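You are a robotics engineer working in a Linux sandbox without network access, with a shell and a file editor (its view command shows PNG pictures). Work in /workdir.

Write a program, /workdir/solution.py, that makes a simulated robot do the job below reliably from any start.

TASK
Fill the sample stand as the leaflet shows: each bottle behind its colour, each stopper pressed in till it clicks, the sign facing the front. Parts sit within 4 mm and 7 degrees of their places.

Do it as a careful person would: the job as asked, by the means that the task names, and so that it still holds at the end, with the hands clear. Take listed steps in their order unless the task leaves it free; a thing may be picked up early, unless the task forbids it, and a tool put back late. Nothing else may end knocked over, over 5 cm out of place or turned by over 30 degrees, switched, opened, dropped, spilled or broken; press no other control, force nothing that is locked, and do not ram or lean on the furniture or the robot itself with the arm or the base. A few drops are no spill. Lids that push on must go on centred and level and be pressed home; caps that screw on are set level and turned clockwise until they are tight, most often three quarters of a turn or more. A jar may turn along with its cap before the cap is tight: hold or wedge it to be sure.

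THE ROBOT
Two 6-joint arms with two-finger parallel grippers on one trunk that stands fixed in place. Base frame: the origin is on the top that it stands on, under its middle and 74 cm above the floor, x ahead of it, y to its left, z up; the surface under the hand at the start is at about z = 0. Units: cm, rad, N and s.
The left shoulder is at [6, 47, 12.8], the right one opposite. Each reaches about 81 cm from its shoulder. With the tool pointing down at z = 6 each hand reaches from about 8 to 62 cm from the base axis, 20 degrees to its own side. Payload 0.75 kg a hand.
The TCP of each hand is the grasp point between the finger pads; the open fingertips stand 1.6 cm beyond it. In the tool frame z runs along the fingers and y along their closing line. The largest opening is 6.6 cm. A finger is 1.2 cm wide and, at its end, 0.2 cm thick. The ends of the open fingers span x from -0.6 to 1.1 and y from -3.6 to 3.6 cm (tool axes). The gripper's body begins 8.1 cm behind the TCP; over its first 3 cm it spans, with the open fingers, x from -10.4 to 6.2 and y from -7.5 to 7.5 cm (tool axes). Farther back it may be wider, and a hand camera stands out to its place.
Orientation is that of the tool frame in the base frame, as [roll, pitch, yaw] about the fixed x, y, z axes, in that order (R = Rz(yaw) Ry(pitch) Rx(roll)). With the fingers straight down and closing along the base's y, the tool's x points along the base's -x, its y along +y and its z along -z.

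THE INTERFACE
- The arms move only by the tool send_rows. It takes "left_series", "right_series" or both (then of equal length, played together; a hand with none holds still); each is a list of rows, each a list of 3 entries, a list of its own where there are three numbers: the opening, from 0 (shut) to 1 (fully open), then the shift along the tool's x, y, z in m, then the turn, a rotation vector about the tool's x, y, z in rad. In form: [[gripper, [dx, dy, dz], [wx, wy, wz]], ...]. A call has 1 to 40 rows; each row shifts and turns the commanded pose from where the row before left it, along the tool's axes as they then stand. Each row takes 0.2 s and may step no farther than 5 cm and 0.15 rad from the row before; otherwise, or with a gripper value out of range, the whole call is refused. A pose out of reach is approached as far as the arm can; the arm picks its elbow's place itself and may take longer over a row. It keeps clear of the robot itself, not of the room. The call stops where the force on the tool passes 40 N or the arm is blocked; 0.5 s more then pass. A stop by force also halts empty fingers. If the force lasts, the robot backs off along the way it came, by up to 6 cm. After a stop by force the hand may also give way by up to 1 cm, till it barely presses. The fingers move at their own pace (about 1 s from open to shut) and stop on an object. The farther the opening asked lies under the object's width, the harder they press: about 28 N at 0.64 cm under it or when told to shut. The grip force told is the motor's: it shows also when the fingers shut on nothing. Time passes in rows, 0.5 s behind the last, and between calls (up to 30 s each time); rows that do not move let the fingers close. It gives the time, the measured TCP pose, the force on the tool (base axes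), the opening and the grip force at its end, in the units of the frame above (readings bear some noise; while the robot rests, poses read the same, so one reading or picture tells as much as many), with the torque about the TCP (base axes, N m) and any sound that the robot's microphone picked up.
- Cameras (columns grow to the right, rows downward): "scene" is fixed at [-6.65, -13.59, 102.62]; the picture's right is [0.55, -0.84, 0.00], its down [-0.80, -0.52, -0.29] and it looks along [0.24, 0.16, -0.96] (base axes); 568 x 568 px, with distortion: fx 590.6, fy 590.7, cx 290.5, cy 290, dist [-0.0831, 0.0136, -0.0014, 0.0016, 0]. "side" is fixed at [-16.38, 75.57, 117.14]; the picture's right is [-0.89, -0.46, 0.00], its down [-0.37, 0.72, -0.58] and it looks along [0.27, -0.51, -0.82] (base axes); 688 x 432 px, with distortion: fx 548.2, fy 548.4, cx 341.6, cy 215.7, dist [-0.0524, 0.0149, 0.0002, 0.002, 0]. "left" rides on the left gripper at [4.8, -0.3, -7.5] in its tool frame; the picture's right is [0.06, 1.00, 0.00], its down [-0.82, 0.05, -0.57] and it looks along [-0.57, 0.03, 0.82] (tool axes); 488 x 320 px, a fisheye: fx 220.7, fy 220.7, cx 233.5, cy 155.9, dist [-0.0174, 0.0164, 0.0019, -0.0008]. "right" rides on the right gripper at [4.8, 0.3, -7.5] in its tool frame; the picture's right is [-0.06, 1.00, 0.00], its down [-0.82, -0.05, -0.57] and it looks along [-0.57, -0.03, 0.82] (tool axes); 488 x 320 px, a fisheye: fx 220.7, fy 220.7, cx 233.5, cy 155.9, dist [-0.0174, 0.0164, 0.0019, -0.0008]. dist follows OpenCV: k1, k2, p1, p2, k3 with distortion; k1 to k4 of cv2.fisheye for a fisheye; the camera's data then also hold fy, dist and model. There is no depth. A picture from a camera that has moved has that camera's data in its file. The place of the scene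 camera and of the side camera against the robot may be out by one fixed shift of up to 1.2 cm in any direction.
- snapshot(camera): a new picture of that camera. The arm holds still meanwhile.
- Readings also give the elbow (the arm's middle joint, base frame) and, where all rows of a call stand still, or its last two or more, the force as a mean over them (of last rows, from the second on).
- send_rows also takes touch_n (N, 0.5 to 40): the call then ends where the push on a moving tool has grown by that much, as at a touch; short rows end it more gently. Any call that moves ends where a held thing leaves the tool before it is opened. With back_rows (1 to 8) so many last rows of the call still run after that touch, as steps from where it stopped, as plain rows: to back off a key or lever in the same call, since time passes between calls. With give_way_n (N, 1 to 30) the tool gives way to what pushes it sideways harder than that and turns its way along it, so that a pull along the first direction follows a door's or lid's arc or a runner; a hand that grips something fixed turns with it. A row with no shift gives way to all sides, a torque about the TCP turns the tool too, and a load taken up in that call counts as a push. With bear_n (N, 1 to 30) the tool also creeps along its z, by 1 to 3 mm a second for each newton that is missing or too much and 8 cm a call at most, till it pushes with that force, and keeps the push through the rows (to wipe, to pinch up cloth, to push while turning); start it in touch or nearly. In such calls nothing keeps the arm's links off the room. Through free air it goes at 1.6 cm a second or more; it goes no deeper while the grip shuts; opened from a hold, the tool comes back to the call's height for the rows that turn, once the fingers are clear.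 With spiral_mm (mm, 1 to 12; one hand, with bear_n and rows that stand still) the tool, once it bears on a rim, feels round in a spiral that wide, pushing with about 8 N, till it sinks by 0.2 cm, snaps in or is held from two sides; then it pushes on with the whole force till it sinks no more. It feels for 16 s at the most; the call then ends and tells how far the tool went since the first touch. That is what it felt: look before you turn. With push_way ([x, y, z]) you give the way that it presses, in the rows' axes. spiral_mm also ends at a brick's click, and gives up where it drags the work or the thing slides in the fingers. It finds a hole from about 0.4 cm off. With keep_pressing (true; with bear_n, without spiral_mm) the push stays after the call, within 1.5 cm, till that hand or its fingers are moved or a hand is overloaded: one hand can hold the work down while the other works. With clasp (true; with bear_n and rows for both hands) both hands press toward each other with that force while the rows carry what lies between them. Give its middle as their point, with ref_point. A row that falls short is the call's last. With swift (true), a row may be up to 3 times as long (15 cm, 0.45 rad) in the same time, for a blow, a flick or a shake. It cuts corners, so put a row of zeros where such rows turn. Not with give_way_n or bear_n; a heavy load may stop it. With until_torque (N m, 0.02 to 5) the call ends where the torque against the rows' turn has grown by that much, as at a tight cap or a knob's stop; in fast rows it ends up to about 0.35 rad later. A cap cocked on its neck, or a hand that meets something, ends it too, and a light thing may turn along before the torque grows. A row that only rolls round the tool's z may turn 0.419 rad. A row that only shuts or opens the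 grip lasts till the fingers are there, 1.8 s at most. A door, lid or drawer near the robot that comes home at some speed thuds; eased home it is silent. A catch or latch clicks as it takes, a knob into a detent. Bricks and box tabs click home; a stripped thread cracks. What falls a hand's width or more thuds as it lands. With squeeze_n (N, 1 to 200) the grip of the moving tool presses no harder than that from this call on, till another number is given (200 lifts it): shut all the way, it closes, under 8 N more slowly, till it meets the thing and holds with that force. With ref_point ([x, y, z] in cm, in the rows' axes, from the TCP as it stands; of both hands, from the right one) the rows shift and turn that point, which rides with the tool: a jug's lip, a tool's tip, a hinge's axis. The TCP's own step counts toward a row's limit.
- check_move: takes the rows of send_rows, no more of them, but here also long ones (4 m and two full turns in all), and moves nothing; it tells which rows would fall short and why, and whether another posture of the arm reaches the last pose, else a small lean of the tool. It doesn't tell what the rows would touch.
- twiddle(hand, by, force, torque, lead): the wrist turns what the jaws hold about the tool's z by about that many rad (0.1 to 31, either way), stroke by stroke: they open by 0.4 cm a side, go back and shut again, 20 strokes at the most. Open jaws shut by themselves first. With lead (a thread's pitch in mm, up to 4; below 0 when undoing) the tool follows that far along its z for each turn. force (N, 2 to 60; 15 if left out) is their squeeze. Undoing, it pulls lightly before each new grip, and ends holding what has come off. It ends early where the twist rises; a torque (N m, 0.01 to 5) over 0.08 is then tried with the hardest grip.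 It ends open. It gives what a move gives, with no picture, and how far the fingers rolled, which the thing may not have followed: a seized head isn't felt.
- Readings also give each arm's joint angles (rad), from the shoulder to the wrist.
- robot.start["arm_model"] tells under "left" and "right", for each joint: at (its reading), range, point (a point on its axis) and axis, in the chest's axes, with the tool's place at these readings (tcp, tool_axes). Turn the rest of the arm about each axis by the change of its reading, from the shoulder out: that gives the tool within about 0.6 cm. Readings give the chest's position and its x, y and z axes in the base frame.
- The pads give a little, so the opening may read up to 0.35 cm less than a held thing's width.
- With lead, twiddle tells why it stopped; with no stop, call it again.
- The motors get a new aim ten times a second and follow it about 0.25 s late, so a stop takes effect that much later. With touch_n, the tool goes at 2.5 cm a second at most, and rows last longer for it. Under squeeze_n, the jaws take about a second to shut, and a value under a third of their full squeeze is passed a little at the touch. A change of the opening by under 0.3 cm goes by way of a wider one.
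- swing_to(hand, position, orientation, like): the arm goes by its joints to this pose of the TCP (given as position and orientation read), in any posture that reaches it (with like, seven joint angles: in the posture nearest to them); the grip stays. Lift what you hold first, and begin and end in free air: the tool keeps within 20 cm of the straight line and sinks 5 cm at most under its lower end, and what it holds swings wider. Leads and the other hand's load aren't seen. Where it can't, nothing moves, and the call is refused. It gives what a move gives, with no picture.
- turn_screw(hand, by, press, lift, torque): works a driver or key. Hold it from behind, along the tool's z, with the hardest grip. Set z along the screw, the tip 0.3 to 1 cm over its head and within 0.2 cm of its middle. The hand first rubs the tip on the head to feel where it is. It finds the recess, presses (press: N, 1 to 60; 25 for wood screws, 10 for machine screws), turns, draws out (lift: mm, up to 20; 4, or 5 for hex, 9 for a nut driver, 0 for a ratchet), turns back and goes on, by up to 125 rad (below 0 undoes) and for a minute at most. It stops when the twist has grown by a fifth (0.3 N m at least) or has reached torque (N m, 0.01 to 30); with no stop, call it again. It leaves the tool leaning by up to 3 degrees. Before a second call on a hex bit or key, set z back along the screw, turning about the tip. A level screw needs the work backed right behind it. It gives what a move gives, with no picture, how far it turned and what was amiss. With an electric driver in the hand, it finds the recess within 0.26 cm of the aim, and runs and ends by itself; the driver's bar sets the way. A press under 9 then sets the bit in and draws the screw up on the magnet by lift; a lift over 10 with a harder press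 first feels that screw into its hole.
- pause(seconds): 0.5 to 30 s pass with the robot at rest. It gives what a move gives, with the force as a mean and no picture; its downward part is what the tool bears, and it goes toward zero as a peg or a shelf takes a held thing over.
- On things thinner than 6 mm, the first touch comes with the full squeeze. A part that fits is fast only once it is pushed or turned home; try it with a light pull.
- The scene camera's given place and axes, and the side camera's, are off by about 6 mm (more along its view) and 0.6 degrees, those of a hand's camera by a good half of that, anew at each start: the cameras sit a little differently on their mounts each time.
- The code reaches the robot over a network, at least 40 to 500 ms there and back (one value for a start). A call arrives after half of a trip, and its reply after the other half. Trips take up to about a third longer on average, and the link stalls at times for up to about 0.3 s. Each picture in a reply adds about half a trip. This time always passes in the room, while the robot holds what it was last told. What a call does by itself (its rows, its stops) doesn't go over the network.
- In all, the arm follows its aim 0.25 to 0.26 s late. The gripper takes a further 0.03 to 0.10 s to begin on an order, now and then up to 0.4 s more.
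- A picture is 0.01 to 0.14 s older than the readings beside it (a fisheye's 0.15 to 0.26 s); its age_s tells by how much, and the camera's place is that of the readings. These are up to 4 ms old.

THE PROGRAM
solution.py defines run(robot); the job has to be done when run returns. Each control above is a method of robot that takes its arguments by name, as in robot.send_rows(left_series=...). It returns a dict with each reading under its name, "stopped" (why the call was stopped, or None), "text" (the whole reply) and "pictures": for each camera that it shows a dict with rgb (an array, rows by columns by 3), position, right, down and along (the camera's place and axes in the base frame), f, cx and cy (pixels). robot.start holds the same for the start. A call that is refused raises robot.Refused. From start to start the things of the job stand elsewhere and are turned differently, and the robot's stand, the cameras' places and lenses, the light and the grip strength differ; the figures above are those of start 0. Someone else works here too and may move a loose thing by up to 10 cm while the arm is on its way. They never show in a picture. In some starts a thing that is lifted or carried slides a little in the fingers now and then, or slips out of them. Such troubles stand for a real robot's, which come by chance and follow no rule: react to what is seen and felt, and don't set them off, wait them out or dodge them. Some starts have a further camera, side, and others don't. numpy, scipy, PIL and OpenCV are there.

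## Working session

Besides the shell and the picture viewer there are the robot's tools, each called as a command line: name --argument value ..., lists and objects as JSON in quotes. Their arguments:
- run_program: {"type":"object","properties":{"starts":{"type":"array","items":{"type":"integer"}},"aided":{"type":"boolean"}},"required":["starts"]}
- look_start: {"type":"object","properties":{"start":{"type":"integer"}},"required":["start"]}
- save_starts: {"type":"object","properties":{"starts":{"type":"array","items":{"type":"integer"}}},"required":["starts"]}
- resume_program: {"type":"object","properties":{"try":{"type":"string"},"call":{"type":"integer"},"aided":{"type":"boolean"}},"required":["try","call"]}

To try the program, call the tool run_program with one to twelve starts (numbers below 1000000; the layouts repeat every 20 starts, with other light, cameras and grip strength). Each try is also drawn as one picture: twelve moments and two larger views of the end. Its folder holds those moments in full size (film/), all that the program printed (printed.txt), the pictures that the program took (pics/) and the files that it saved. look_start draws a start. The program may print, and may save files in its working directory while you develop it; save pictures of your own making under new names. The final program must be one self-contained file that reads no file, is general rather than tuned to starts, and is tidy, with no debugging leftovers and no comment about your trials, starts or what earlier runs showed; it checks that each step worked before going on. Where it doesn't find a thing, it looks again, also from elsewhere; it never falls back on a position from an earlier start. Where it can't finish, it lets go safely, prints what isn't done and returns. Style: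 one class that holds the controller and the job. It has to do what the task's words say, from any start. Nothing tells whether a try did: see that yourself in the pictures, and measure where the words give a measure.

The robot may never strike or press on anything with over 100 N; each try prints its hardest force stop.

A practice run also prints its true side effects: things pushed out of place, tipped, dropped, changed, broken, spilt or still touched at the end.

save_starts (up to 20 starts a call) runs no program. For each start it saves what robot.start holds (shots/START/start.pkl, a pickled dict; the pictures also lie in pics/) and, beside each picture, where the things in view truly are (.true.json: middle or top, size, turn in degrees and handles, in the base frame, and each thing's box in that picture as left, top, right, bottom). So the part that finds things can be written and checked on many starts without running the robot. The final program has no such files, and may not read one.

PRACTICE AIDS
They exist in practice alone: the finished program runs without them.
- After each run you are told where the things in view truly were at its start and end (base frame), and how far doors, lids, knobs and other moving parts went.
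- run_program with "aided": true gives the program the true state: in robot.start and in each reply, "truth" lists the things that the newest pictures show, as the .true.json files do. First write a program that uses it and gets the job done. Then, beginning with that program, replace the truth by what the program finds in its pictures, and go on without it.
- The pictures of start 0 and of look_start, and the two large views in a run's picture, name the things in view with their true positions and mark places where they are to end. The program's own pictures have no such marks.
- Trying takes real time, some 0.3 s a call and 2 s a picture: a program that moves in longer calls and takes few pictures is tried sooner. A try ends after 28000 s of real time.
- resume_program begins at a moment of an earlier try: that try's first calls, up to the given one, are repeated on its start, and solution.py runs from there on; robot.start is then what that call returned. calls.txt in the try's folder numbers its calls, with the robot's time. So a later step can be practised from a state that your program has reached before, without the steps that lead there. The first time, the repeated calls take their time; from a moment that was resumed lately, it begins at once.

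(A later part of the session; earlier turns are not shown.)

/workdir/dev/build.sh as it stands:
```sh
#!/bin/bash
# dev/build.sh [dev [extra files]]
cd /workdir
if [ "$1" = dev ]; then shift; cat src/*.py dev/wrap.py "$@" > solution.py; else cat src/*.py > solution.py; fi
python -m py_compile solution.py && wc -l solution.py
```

run_program --starts '[200,201,202,203,204,205,206,207,208,209,210,211]' --aided false

```text
start 200: the program ran to its end; ended at 792 s after 442 calls; force stops 0; side effects: none; picture: runs/029_start200/film.png
truly, at the start (base frame, cm): sample stand middle [22.5, 5.5, 2.0], turned -115.0 degrees; root bottle middle [38.9, 39.2, 4.1], turned 3.0 degrees; ginger bottle middle [24.3, 48.9, 4.1], turned 22.0 degrees; turmeric bottle middle [28.4, 29.1, 4.1], turned -13.0 degrees; galangal bottle middle [2.9, 29.1, 4.1], turned -30.0 degrees; cinnamon bottle middle [12.2, 27.1, 4.1], turned -13.0 degrees; clove bottle middle [36.7, 32.4, 4.1], turned 65.0 degrees; market sign middle [32.0, -27.0, 7.7], turned -90.0 degrees; cork stopper middle [15.2, -21.5, 2.0], turned -90.0 degrees; cork stopper middle [20.8, -21.5, 2.0], turned -90.0 degrees; cork stopper middle [15.2, -27.0, 2.0], turned -90.0 degrees; cork stopper middle [20.8, -27.0, 2.0], turned -90.0 degrees; cork stopper middle [15.2, -32.5, 2.0], turned -90.0 degrees; cork stopper middle [20.8, -32.5, 2.0], turned -90.0 degrees; stand leaflet middle [52.1, 3.3, 13.3], turned -88.0 degrees
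truly, at the end (base frame, cm): sample stand middle [22.5, 5.6, 2.0], turned -115.0 degrees; root bottle middle [27.4, 17.6, 5.5], turned -82.0 degrees; ginger bottle middle [25.3, 12.9, 5.5], turned -79.0 degrees; turmeric bottle middle [23.1, 8.2, 5.5], turned -68.0 degrees; galangal bottle middle [20.9, 3.4, 5.5], turned -25.0 degrees; cinnamon bottle middle [18.8, -1.4, 5.5], turned -40.0 degrees; clove bottle middle [16.6, -6.0, 5.5], turned -11.0 degrees; market sign middle [25.8, 4.1, 9.3], turned -115.0 degrees; cork stopper middle [16.6, -6.0, 9.8], turned -85.0 degrees; cork stopper middle [18.8, -1.4, 9.8], turned -85.0 degrees; cork stopper middle [20.9, 3.4, 9.8], turned -85.0 degrees; cork stopper middle [23.1, 8.2, 9.8], turned -86.0 degrees; cork stopper middle [25.3, 12.9, 9.8], turned -161.0 degrees; cork stopper middle [27.4, 17.6, 9.8], turned -92.0 degrees
trouble: the right arm was stopped: out of reach
the stand is filled

start 201: the program ran to its end; ended at 882 s after 451 calls; force stops 0; side effects: none; picture: runs/029_start201/film.png
truly, at the start (base frame, cm): sample stand middle [29.7, 1.1, 2.0], turned -96.0 degrees; root bottle middle [38.4, 45.9, 4.1], turned -26.0 degrees; ginger bottle middle [23.7, 48.6, 4.1], turned -9.0 degrees; turmeric bottle middle [28.4, 23.4, 4.1], turned -7.0 degrees; galangal bottle middle [14.6, 34.5, 4.1], turned -17.0 degrees; cinnamon bottle middle [35.0, 26.8, 4.1], turned -34.0 degrees; clove bottle middle [31.6, 35.0, 4.1], turned 45.0 degrees; market sign middle [42.0, -27.0, 7.7], turned -90.0 degrees; cork stopper middle [25.2, -21.5, 2.0], turned -90.0 degrees; cork stopper middle [30.8, -21.5, 2.0], turned -90.0 degrees; cork stopper middle [25.2, -27.0, 2.0],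 turned -90.0 degrees; cork stopper middle [30.8, -27.0, 2.0], turned -90.0 degrees; cork stopper middle [25.2, -32.5, 2.0], turned -90.0 degrees; cork stopper middle [30.8, -32.5, 2.0], turned -90.0 degrees; stand leaflet middle [51.4, 19.5, 13.3], turned -96.0 degrees
truly, at the end (base frame, cm): sample stand middle [29.7, 1.1, 2.0], turned -96.0 degrees; root bottle middle [30.5, 14.2, 5.5], turned -91.0 degrees; ginger bottle middle [30.0, 9.0, 5.5], turned -90.0 degrees; turmeric bottle middle [29.5, 3.8, 5.5], turned -73.0 degrees; galangal bottle middle [28.8, -1.3, 5.5], turned 112.0 degrees; cinnamon bottle middle [28.3, -6.5, 5.5], turned -100.0 degrees; clove bottle middle [27.8, -11.7, 5.5], turned 107.0 degrees; market sign middle [33.3, 0.8, 9.3], turned -96.0 degrees; cork stopper middle [27.8, -11.7, 9.8], turned -81.0 degrees; cork stopper middle [28.3, -6.5, 9.8], turned -96.0 degrees; cork stopper middle [28.8, -1.3, 9.8], turned -66.0 degrees; cork stopper middle [29.5, 3.8, 9.8], turned -66.0 degrees; cork stopper middle [30.0, 9.0, 9.8], turned -81.0 degrees; cork stopper middle [30.5, 14.2, 9.8], turned -36.0 degrees
the stand is filled

start 202: the program ran to its end; ended at 912 s after 396 calls; force stops 0; side effects: none; picture: runs/029_start202/film.png
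truly, at the start (base frame, cm): sample stand middle [28.9, 1.0, 2.0], turned -5.0 degrees; root bottle middle [27.6, 46.4, 4.1], turned 3.0 degrees; ginger bottle middle [28.9, 39.0, 4.1], turned 9.0 degrees; turmeric bottle middle [29.0, 12.4, 4.1], turned 34.0 degrees; galangal bottle middle [21.3, 25.2, 4.1], turned -13.0 degrees; cinnamon bottle middle [41.3, 16.6, 4.1], turned -168.0 degrees; clove bottle middle [48.0, 34.2, 4.1], turned -9.0 degrees; market sign middle [47.0, -32.0, 7.7], turned -90.0 degrees; cork stopper middle [30.2, -26.5, 2.0], turned -90.0 degrees; cork stopper middle [35.8, -26.5, 2.0], turned -90.0 degrees; cork stopper middle [30.2, -32.0, 2.0], turned -90.0 degrees; cork stopper middle [35.8, -32.0, 2.0], turned -90.0 degrees; cork stopper middle [30.2, -37.5, 2.0], turned -90.0 degrees; cork stopper middle [35.8, -37.5, 2.0], turned -90.0 degrees; stand leaflet middle [64.3, -2.9, 13.3], turned -86.0 degrees
truly, at the end (base frame, cm): sample stand middle [28.8, 1.2, 2.0], turned -4.0 degrees; root bottle middle [15.7, 1.5, 5.5], turned -30.0 degrees; ginger bottle middle [20.9, 1.2, 5.5], turned -9.0 degrees; turmeric bottle middle [26.2, 0.8, 5.5], turned 74.0 degrees; galangal bottle middle [31.4, 0.5, 5.5], turned 27.0 degrees; cinnamon bottle middle [36.5, 0.0, 5.5], turned -129.0 degrees; clove bottle middle [41.6, -0.3, 5.5], turned -12.0 degrees; market sign middle [28.9, 4.8, 9.3], turned -4.0 degrees; cork stopper middle [41.6, -0.3, 9.8], turned -77.0 degrees; cork stopper middle [36.5, 0.0, 9.8], turned -79.0 degrees; cork stopper middle [31.4, 0.5, 9.8], turned -93.0 degrees; cork stopper middle [26.2, 0.8, 9.8], turned -125.0 degrees; cork stopper middle [20.9, 1.2, 9.8], turned -79.0 degrees; cork stopper middle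 [15.7, 1.5, 9.8], turned -125.0 degrees
the stand is filled

start 203: the program ran to its end; ended at 804 s after 350 calls; force stops 0; side effects: none; picture: runs/029_start203/film.png
truly, at the start (base frame, cm): sample stand middle [30.7, 2.4, 2.0], turned 130.0 degrees; root bottle middle [38.9, 45.1, 4.1], turned -3.0 degrees; ginger bottle middle [26.1, 38.0, 4.1], turned -34.0 degrees; turmeric bottle middle [42.7, 27.5, 4.1], turned 0.0 degrees; galangal bottle middle [33.1, 38.1, 4.1], turned -22.0 degrees; cinnamon bottle middle [31.0, 26.4, 4.1], turned -19.0 degrees; clove bottle middle [40.2, 36.9, 4.1], turned 7.0 degrees; market sign middle [47.0, -32.0, 7.7], turned -90.0 degrees; cork stopper middle [30.2, -26.5, 2.0], turned -90.0 degrees; cork stopper middle [35.8, -26.5, 2.0], turned -90.0 degrees; cork stopper middle [30.2, -32.0, 2.0], turned -90.0 degrees; cork stopper middle [35.8, -32.0, 2.0], turned -90.0 degrees; cork stopper middle [30.2, -37.5, 2.0], turned -90.0 degrees; cork stopper middle [35.8, -37.5, 2.0], turned -90.0 degrees; stand leaflet middle [58.7, 14.5, 13.3], turned -96.0 degrees
truly, at the end (base frame, cm): sample stand middle [30.7, 2.3, 2.0], turned 130.0 degrees; root bottle middle [39.6, -7.2, 5.5], turned -24.0 degrees; ginger bottle middle [36.2, -3.2, 5.5], turned -55.0 degrees; turmeric bottle middle [32.9, 0.8, 5.5], turned -35.0 degrees; galangal bottle middle [29.6, 4.7, 5.5], turned -73.0 degrees; cinnamon bottle middle [26.3, 8.6, 5.5], turned -39.0 degrees; clove bottle middle [22.9, 12.7, 5.5], turned -44.0 degrees; market sign middle [28.0, 0.0, 9.3], turned 130.0 degrees; cork stopper middle [22.9, 12.7, 9.8], turned 10.0 degrees; cork stopper middle [26.3, 8.6, 9.8], turned -20.0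 degrees; cork stopper middle [29.6, 4.7, 9.8], turned -5.0 degrees; cork stopper middle [32.9, 0.8, 9.8], turned -5.0 degrees; cork stopper middle [36.2, -3.2, 9.8], turned -4.0 degrees; cork stopper middle [39.6, -7.2, 9.8], turned -81.0 degrees
the stand is filled

start 204: the program ran to its end; ended at 758 s after 379 calls; force stops 0; side effects: none; picture: runs/029_start204/film.png
truly, at the start (base frame, cm): sample stand middle [37.1, -1.3, 2.0], turned 48.0 degrees; root bottle middle [44.2, 41.0, 4.1], turned -178.0 degrees; ginger bottle middle [23.2, 39.5, 4.1], turned -7.0 degrees; turmeric bottle middle [49.5, 23.7, 4.1], turned -13.0 degrees; galangal bottle middle [17.4, 30.2, 4.1], turned -6.0 degrees; cinnamon bottle middle [29.5, 19.6, 4.1], turned 28.0 degrees; clove bottle middle [43.4, 34.7, 4.1], turned 32.0 degrees; market sign middle [47.0, -32.0, 7.7], turned -90.0 degrees; cork stopper middle [30.2, -26.5, 2.0], turned -90.0 degrees; cork stopper middle [35.8, -26.5, 2.0], turned -90.0 degrees; cork stopper middle [30.2, -32.0, 2.0], turned -90.0 degrees; cork stopper middle [35.8, -32.0, 2.0], turned -90.0 degrees; cork stopper middle [30.2, -37.5, 2.0], turned -90.0 degrees; cork stopper middle [35.8, -37.5, 2.0], turned -90.0 degrees; stand leaflet middle [64.4, 6.7, 13.3], turned -93.0 degrees
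truly, at the end (base frame, cm): sample stand middle [37.2, -1.5, 2.0], turned 48.0 degrees; root bottle middle [29.0, -11.5, 5.5], turned 156.0 degrees; ginger bottle middle [32.5, -7.7, 5.5], turned -7.0 degrees; turmeric bottle middle [36.0, -3.8, 5.5], turned -56.0 degrees; galangal bottle middle [39.4, 0.1, 5.5], turned -33.0 degrees; cinnamon bottle middle [42.9, 3.9, 5.5], turned -13.0 degrees; clove bottle middle [46.4, 7.7, 5.5], turned -7.0 degrees; market sign middle [34.5, 1.0, 9.3], turned 48.0 degrees; cork stopper middle [46.4, 7.7, 9.8], turned -126.0 degrees; cork stopper middle [42.9, 3.9, 9.8], turned -42.0 degrees; cork stopper middle [39.4, 0.1, 9.8], turned -57.0 degrees; cork stopper middle [36.0, -3.8, 9.8], turned -103.0 degrees; cork stopper middle [32.5, -7.7, 9.8], turned -57.0 degrees; cork stopper middle [29.0, -11.5, 9.8], turned -103.0 degrees
the stand is filled

start 205: the program ran to its end; ended at 963 s after 438 calls; force stops 0; side effects: none; picture: runs/029_start205/film.png
truly, at the start (base frame, cm): sample stand middle [28.6, 6.7, 2.0], turned -4.0 degrees; root bottle middle [40.0, 55.5, 4.1], turned 34.0 degrees; ginger bottle middle [28.9, 53.3, 4.1], turned -16.0 degrees; turmeric bottle middle [36.9, 28.5, 4.1], turned -28.0 degrees; galangal bottle middle [20.3, 41.3, 4.1], turned 31.0 degrees; cinnamon bottle middle [19.7, 28.6, 4.1], turned -6.0 degrees; clove bottle middle [52.5, 36.3, 4.1], turned 13.0 degrees; market sign middle [47.0, -22.0, 7.7], turned -90.0 degrees; cork stopper middle [30.2, -16.5, 2.0], turned -90.0 degrees; cork stopper middle [35.8, -16.5, 2.0], turned -90.0 degrees; cork stopper middle [30.2, -22.0, 2.0], turned -90.0 degrees; cork stopper middle [35.8, -22.0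, 2.0], turned -90.0 degrees; cork stopper middle [30.2, -27.5, 2.0], turned -90.0 degrees; cork stopper middle [35.8, -27.5, 2.0], turned -90.0 degrees; stand leaflet middle [64.6, 5.5, 13.3], turned -86.0 degrees
truly, at the end (base frame, cm): sample stand middle [28.6, 6.7, 2.0], turned -4.0 degrees; root bottle middle [15.6, 7.1, 5.5], turned -60.0 degrees; ginger bottle middle [20.9, 6.7, 5.5], turned -51.0 degrees; turmeric bottle middle [26.1, 6.3, 5.5], turned -16.0 degrees; galangal bottle middle [31.3, 5.9, 5.5], turned 38.0 degrees; cinnamon bottle middle [36.4, 5.6, 5.5], turned 20.0 degrees; clove bottle middle [41.6, 5.1, 5.5], turned 28.0 degrees; market sign middle [28.8, 10.3, 9.3], turned -4.0 degrees; cork stopper middle [41.6, 5.1, 9.8], turned -30.0 degrees; cork stopper middle [36.4, 5.6, 9.8], turned -139.0 degrees; cork stopper middle [31.3, 5.9, 9.8], turned -109.0 degrees; cork stopper middle [26.1, 6.3, 9.8], turned -108.0 degrees; cork stopper middle [20.9, 6.7, 9.8], turned -109.0 degrees; cork stopper middle [15.6, 7.1, 9.8], turned -3.0 degrees
the stand is filled

start 206: the program ran to its end; ended at 962 s after 429 calls; force stops 0; side effects: none; picture: runs/029_start206/film.png
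truly, at the start (base frame, cm): sample stand middle [33.4, 2.4, 2.0], turned 48.0 degrees; root bottle middle [49.1, 42.9, 4.1], turned 80.0 degrees; ginger bottle middle [21.5, 41.5, 4.1], turned 3.0 degrees; turmeric bottle middle [40.4, 28.1, 4.1], turned 40.0 degrees; galangal bottle middle [24.5, 32.3, 4.1], turned -108.0 degrees; cinnamon bottle middle [33.9, 26.8, 4.1], turned -46.0 degrees; clove bottle middle [38.0, 35.7, 4.1], turned 175.0 degrees; market sign middle [47.0, -32.0, 7.7], turned -90.0 degrees; cork stopper middle [30.2, -26.5, 2.0], turned -90.0 degrees; cork stopper middle [35.8, -26.5, 2.0], turned -90.0 degrees; cork stopper middle [30.2, -32.0, 2.0], turned -90.0 degrees; cork stopper middle [35.8, -32.0, 2.0], turned -90.0 degrees; cork stopper middle [30.2, -37.5, 2.0], turned -90.0 degrees; cork stopper middle [35.8, -37.5, 2.0], turned -90.0 degrees; stand leaflet middle [64.1, 1.8, 13.3], turned -86.0 degrees
truly, at the end (base frame, cm): sample stand middle [33.0, 2.9, 2.0], turned 50.0 degrees; root bottle middle [25.1, -7.5, 5.5], turned 9.0 degrees; ginger bottle middle [28.4, -3.5, 5.5], turned 128.0 degrees; turmeric bottle middle [31.8, 0.4, 5.5], turned -106.0 degrees; galangal bottle middle [35.2, 4.4, 5.5], turned -180.0 degrees; cinnamon bottle middle [38.6, 8.4, 5.5], turned -116.0 degrees; clove bottle middle [41.9, 12.3, 5.5], turned 90.0 degrees; market sign middle [30.3, 5.3, 9.3], turned 50.0 degrees; cork stopper middle [41.9, 12.3, 9.8], turned -124.0 degrees; cork stopper middle [38.6, 8.4, 9.8], turned -116.0 degrees; cork stopper middle [35.2, 4.4, 9.8], turned -85.0 degrees; cork stopper middle [31.8, 0.4, 9.8], turned -86.0 degrees; cork stopper middle [28.4, -3.5, 9.8], turned -40.0 degrees; cork stopper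 middle [25.1, -7.5, 9.8], turned -100.0 degrees
the stand is filled

start 207: the program ran to its end; ended at 1055 s after 510 calls; force stops 0; side effects: none; picture: runs/029_start207/film.png
truly, at the start (base frame, cm): sample stand middle [27.3, 13.9, 2.0], turned -86.0 degrees; root bottle middle [41.3, 53.4, 4.1], turned 3.0 degrees; ginger bottle middle [15.8, 58.1, 4.1], turned -10.0 degrees; turmeric bottle middle [34.3, 38.7, 4.1], turned 0.0 degrees; galangal bottle middle [20.1, 35.3, 4.1], turned -19.0 degrees; cinnamon bottle middle [23.1, 44.0, 4.1], turned 2.0 degrees; clove bottle middle [30.8, 45.1, 4.1], turned -157.0 degrees; market sign middle [42.0, -17.0, 7.7], turned -90.0 degrees; cork stopper middle [25.2, -11.5, 2.0], turned -90.0 degrees; cork stopper middle [30.8, -11.5, 2.0], turned -90.0 degrees; cork stopper middle [25.2, -17.0, 2.0], turned -90.0 degrees; cork stopper middle [30.8, -17.0, 2.0], turned -90.0 degrees; cork stopper middle [25.2, -22.5, 2.0], turned -90.0 degrees; cork stopper middle [30.8, -22.5, 2.0], turned -90.0 degrees; stand leaflet middle [53.9, 24.4, 13.3], turned -100.0 degrees
truly, at the end (base frame, cm): sample stand middle [27.3, 13.9, 2.0], turned -86.0 degrees; root bottle middle [25.8, 27.0, 5.5], turned -52.0 degrees; ginger bottle middle [26.1, 21.5, 5.5], turned -127.0 degrees; turmeric bottle middle [26.6, 16.4, 5.5], turned -56.0 degrees; galangal bottle middle [26.8, 11.3, 5.5], turned -60.0 degrees; cinnamon bottle middle [27.3, 6.1, 5.5], turned -60.0 degrees; clove bottle middle [27.7, 0.8, 5.5], turned 132.0 degrees; market sign middle [30.9, 14.2, 9.3], turned -86.0 degrees; cork stopper middle [27.7, 0.8, 9.8], turned -86.0 degrees; cork stopper middle [27.3, 6.1,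 9.8], turned -71.0 degrees; cork stopper middle [26.8, 11.3, 9.8], turned -55.0 degrees; cork stopper middle [26.6, 16.4, 9.8], turned -45.0 degrees; cork stopper middle [26.1, 21.5, 9.8], turned -11.0 degrees; cork stopper middle [25.8, 27.0, 9.8], turned -30.0 degrees
the stand is filled

start 208: the program ran to its end; ended at 1093 s after 477 calls; force stops 0; side effects: none; picture: runs/029_start208/film.png
truly, at the start (base frame, cm): sample stand middle [25.8, 5.8, 2.0], turned -97.0 degrees; root bottle middle [37.4, 54.3, 4.1], turned 17.0 degrees; ginger bottle middle [25.5, 53.8, 4.1], turned -6.0 degrees; turmeric bottle middle [28.1, 37.7, 4.1], turned -6.0 degrees; galangal bottle middle [8.8, 33.4, 4.1], turned 40.0 degrees; cinnamon bottle middle [18.3, 35.8, 4.1], turned -11.0 degrees; clove bottle middle [22.7, 43.5, 4.1], turned -84.0 degrees; market sign middle [37.0, -22.0, 7.7], turned -90.0 degrees; cork stopper middle [20.2, -16.5, 2.0], turned -90.0 degrees; cork stopper middle [25.8, -16.5, 2.0], turned -90.0 degrees; cork stopper middle [20.2, -22.0, 2.0], turned -90.0 degrees; cork stopper middle [25.8, -22.0, 2.0], turned -90.0 degrees; cork stopper middle [20.2, -27.5, 2.0], turned -90.0 degrees; cork stopper middle [25.8, -27.5, 2.0], turned -90.0 degrees; stand leaflet middle [51.5, 23.4, 13.3], turned -83.0 degrees
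truly, at the end (base frame, cm): sample stand middle [25.8, 5.8, 2.0], turned -97.0 degrees; root bottle middle [26.9, 18.8, 5.5], turned -50.0 degrees; ginger bottle middle [26.3, 13.7, 5.5], turned -103.0 degrees; turmeric bottle middle [25.6, 8.5, 5.5], turned -51.0 degrees; galangal bottle middle [24.9, 3.3, 5.5], turned -116.0 degrees; cinnamon bottle middle [24.3, -1.9, 5.5], turned -138.0 degrees; clove bottle middle [23.6, -7.0, 5.5], turned -91.0 degrees; market sign middle [29.4, 5.4, 9.3], turned -97.0 degrees; cork stopper middle [23.6, -7.0, 9.8], turned -68.0 degrees; cork stopper middle [24.3, -1.9, 9.8], turned -97.0 degrees; cork stopper middle [24.9, 3.3, 9.8], turned -82.0 degrees; cork stopper middle [25.6, 8.5, 9.8], turned -97.0 degrees; cork stopper middle [26.3, 13.7, 9.8], turned -113.0 degrees; cork stopper middle [26.9, 18.8, 9.8], turned 158.0 degrees
trouble: green has slipped out of the fingers
trouble: the left hand finds no free way
trouble: the left hand finds no free way
the stand is filled

start 209: the program ran to its end; ended at 1039 s after 534 calls; force stops 0; side effects: none; picture: runs/029_start209/film.png
truly, at the start (base frame, cm): sample stand middle [30.7, -11.7, 2.0], turned 144.0 degrees; root bottle middle [43.2, 27.8, 4.1], turned -21.0 degrees; ginger bottle middle [20.1, 37.3, 4.1], turned 37.0 degrees; turmeric bottle middle [33.5, 19.7, 4.1], turned -39.0 degrees; galangal bottle middle [15.7, 26.5, 4.1], turned 80.0 degrees; cinnamon bottle middle [37.3, 6.0, 4.1], turned -157.0 degrees; clove bottle middle [35.0, 32.8, 4.1], turned 4.0 degrees; market sign middle [42.0, -37.0, 7.7], turned -90.0 degrees; cork stopper middle [25.2, -31.5, 2.0], turned -90.0 degrees; cork stopper middle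 [30.8, -31.5, 2.0], turned -90.0 degrees; cork stopper middle [25.2, -37.0, 2.0], turned -90.0 degrees; cork stopper middle [30.8, -37.0, 2.0], turned -90.0 degrees; cork stopper middle [25.2, -42.5, 2.0], turned -90.0 degrees; cork stopper middle [30.8, -42.5, 2.0], turned -90.0 degrees; stand leaflet middle [59.4, -2.5, 13.3], turned -90.0 degrees
truly, at the end (base frame, cm): sample stand middle [30.6, -11.6, 2.0], turned 144.0 degrees; root bottle middle [41.6, -18.7, 5.5], turned 168.0 degrees; ginger bottle middle [37.4, -15.6, 5.5], turned -163.0 degrees; turmeric bottle middle [33.2, -12.5, 5.5], turned -90.0 degrees; galangal bottle middle [28.9, -9.5, 5.5], turned 59.0 degrees; cinnamon bottle middle [24.7, -6.5, 5.5], turned -163.0 degrees; clove bottle middle [20.5, -3.4, 5.5], turned -29.0 degrees; market sign middle [28.6, -14.5, 9.3], turned 144.0 degrees; cork stopper middle [20.5, -3.4, 9.8], turned -21.0 degrees; cork stopper middle [24.7, -6.5, 9.8], turned -51.0 degrees; cork stopper middle [28.9, -9.5, 9.8], turned -5.0 degrees; cork stopper middle [33.2, -12.5, 9.8], turned -51.0 degrees; cork stopper middle [37.4, -15.6, 9.8], turned -6.0 degrees; cork stopper middle [41.6, -18.7, 9.8], turned -126.0 degrees
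trouble: brown is no longer where it was
the stand is filled

start 210: the program ran to its end; ended at 1198 s after 516 calls; force stops 0; side effects: none; picture: runs/029_start210/film.png
truly, at the start (base frame, cm): sample stand middle [31.9, 17.4, 2.0], turned 19.0 degrees; root bottle middle [48.7, 56.2, 4.1], turned -47.0 degrees; ginger bottle middle [22.7, 52.0, 4.1], turned -1.0 degrees; turmeric bottle middle [26.0, 32.3, 4.1], turned -24.0 degrees; galangal bottle middle [42.4, 34.4, 4.1], turned -15.0 degrees; cinnamon bottle middle [35.1, 41.0, 4.1], turned -32.0 degrees; clove bottle middle [40.1, 50.8, 4.1], turned 27.0 degrees; market sign middle [47.0, -17.0, 7.7], turned -90.0 degrees; cork stopper middle [30.2, -11.5, 2.0], turned -90.0 degrees; cork stopper middle [35.8, -11.5, 2.0], turned -90.0 degrees; cork stopper middle [30.2, -17.0, 2.0], turned -90.0 degrees; cork stopper middle [35.8, -17.0, 2.0], turned -90.0 degrees; cork stopper middle [30.2, -22.5, 2.0], turned -90.0 degrees; cork stopper middle [35.8, -22.5, 2.0], turned -90.0 degrees; stand leaflet middle [64.5, 19.9, 13.3], turned -92.0 degrees
truly, at the end (base frame, cm): sample stand middle [31.9, 17.4, 2.0], turned 19.0 degrees; root bottle middle [19.8, 12.8, 5.5], turned -133.0 degrees; ginger bottle middle [24.8, 14.4, 5.5], turned -12.0 degrees; turmeric bottle middle [29.6, 15.9, 5.5], turned 89.0 degrees; galangal bottle middle [34.7, 17.7, 5.5], turned 3.0 degrees; cinnamon bottle middle [39.5, 19.2, 5.5], turned -13.0 degrees; clove bottle middle [44.5, 20.9, 5.5], turned 20.0 degrees; market sign middle [30.7, 20.8, 9.3], turned 19.0 degrees; cork stopper middle [44.5, 20.9, 9.8], turned -12.0 degrees; cork stopper middle [39.5, 19.2, 9.8], turned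 -25.0 degrees; cork stopper middle [34.7, 17.7, 9.8], turned -49.0 degrees; cork stopper middle [29.6, 15.9, 9.8], turned -78.0 degrees; cork stopper middle [24.8, 14.4, 9.8], turned -50.0 degrees; cork stopper middle [19.8, 12.8, 9.8], turned -26.0 degrees
trouble: orange has slipped out of the fingers
the stand is filled

start 211: the program ran to its end; ended at 794 s after 371 calls; force stops 0; side effects: none; picture: runs/029_start211/film.png
truly, at the start (base frame, cm): sample stand middle [30.1, 2.7, 2.0], turned -147.0 degrees; root bottle middle [52.4, 32.6, 4.1], turned -4.0 degrees; ginger bottle middle [21.1, 39.8, 4.1], turned 14.0 degrees; turmeric bottle middle [42.1, 25.7, 4.1], turned 66.0 degrees; galangal bottle middle [32.5, 33.7, 4.1], turned 57.0 degrees; cinnamon bottle middle [34.7, 24.7, 4.1], turned -130.0 degrees; clove bottle middle [46.4, 32.4, 4.1], turned 23.0 degrees; market sign middle [47.0, -32.0, 7.7], turned -90.0 degrees; cork stopper middle [30.2, -26.5, 2.0], turned -90.0 degrees; cork stopper middle [35.8, -26.5, 2.0], turned -90.0 degrees; cork stopper middle [30.2, -32.0, 2.0], turned -90.0 degrees; cork stopper middle [35.8, -32.0, 2.0], turned -90.0 degrees; cork stopper middle [30.2, -37.5, 2.0], turned -90.0 degrees; cork stopper middle [35.8, -37.5, 2.0], turned -90.0 degrees; stand leaflet middle [60.5, 0.0, 13.3], turned -90.0 degrees
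truly, at the end (base frame, cm): sample stand middle [30.1, 2.7, 2.0], turned -147.0 degrees; root bottle middle [40.7, 10.4, 5.5], turned -31.0 degrees; ginger bottle middle [36.3, 7.5, 5.5], turned 47.0 degrees; turmeric bottle middle [32.0, 4.7, 5.5], turned 69.0 degrees; galangal bottle middle [27.6, 1.8, 5.5], turned 91.0 degrees; cinnamon bottle middle [23.3, -1.1, 5.5], turned 143.0 degrees; clove bottle middle [19.0, -3.9, 5.5], turned -94.0 degrees; market sign middle [32.1, -0.2, 9.3], turned -147.0 degrees; cork stopper middle [19.0, -3.9, 9.8], turned -72.0 degrees; cork stopper middle [23.3, -1.1, 9.8], turned -102.0 degrees; cork stopper middle [27.6, 1.8, 9.8], turned -56.0 degrees; cork stopper middle [32.0, 4.7, 9.8], turned -27.0 degrees; cork stopper middle [36.3, 7.5, 9.8], turned -87.0 degrees; cork stopper middle [40.7, 10.4, 9.8], turned -87.0 degrees
the stand is filled
```

```bash
cd /workdir; rm -rf /tmp/src_029; cp -r src /tmp/src_029; cp solution.py /tmp/good_029.py; ls runs/029_start208 runs/029_start208/film; ls runs/029_start208/pics | head -5; cat runs/029_start208/printed.txt; sed -n 1,12p runs/029_start208/calls.txt | cut -c1-220
```

```text
runs/029_start208:
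calls.txt
film
film.png
pics
printed.txt
solution.py

runs/029_start208/film:
00_0s.png
01_79s.png
02_101s.png
03_148s.png
04_188s.png
05_267s.png
06_330s.png
07_468s.png
08_577s.png
09_798s.png
10_934s.png
11_1093s.png
000_left.json
000_left.png
000_right.json
000_right.png
000_scene.json
trouble: green has slipped out of the fingers
trouble: the left hand finds no free way
trouble: the left hand finds no free way
the stand is filled
1 5.0 s send_rows
2 13.6 s send_rows
3 14.0 s snapshot
4 44.7 s snapshot
5 47.5 s snapshot
6 55.9 s send_rows
7 56.3 s snapshot
8 59.7 s send_rows
9 60.1 s snapshot
10 64.4 s send_rows
11 64.8 s snapshot
12 68.9 s send_rows
```

View /workdir/runs/029_start208/film.png

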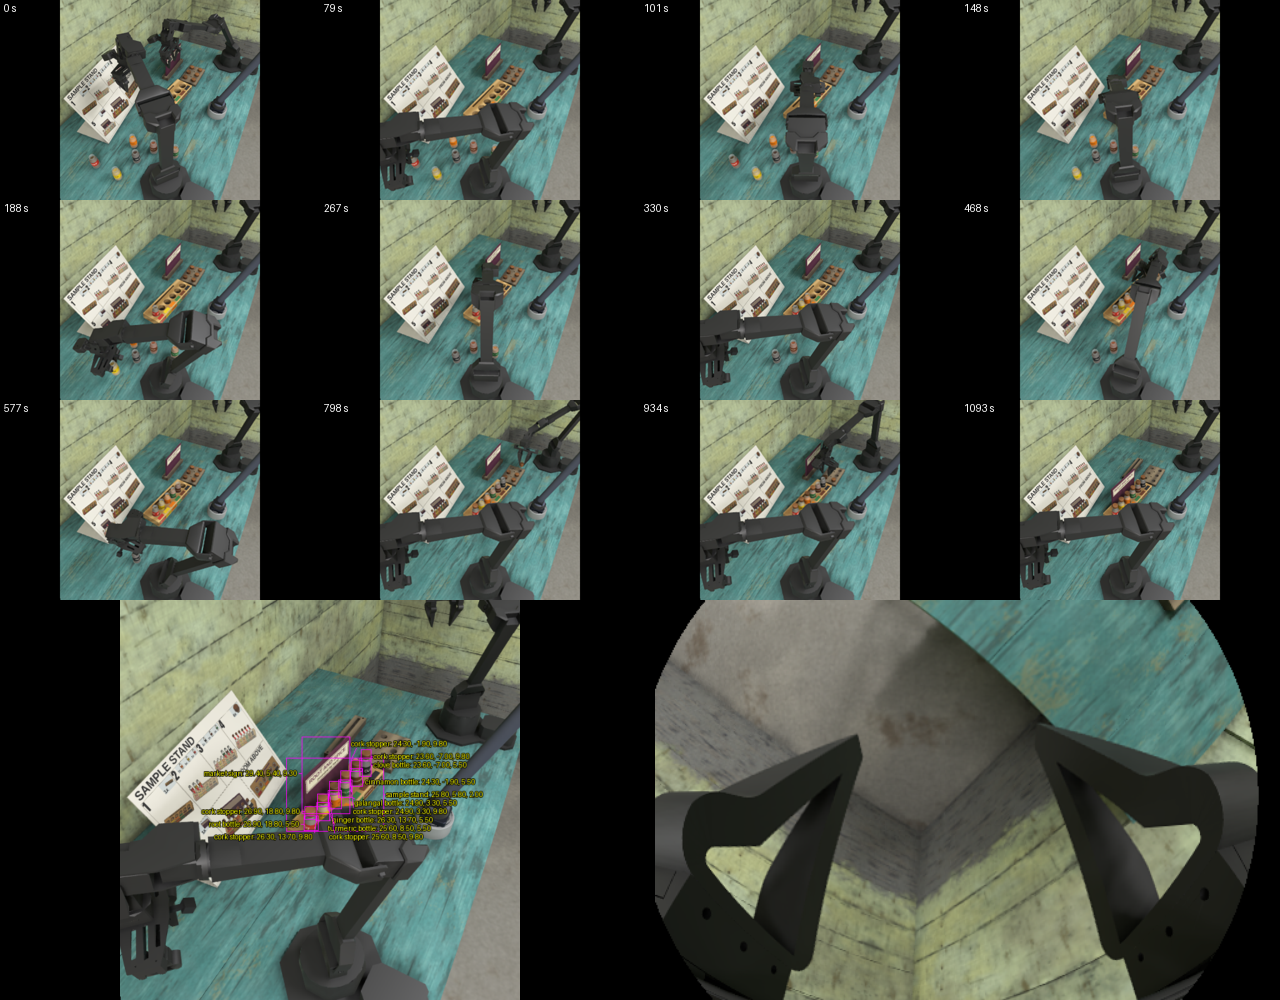

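```bash
cd /workdir
sed -i "s/DROP_P={.*/DROP_P={'bottle':0.25,'stopper':0.25,'sign':0.0}/" dev/drop.py; dev/build.sh dev dev/drop.py
```

```text
1980 solution.py
```

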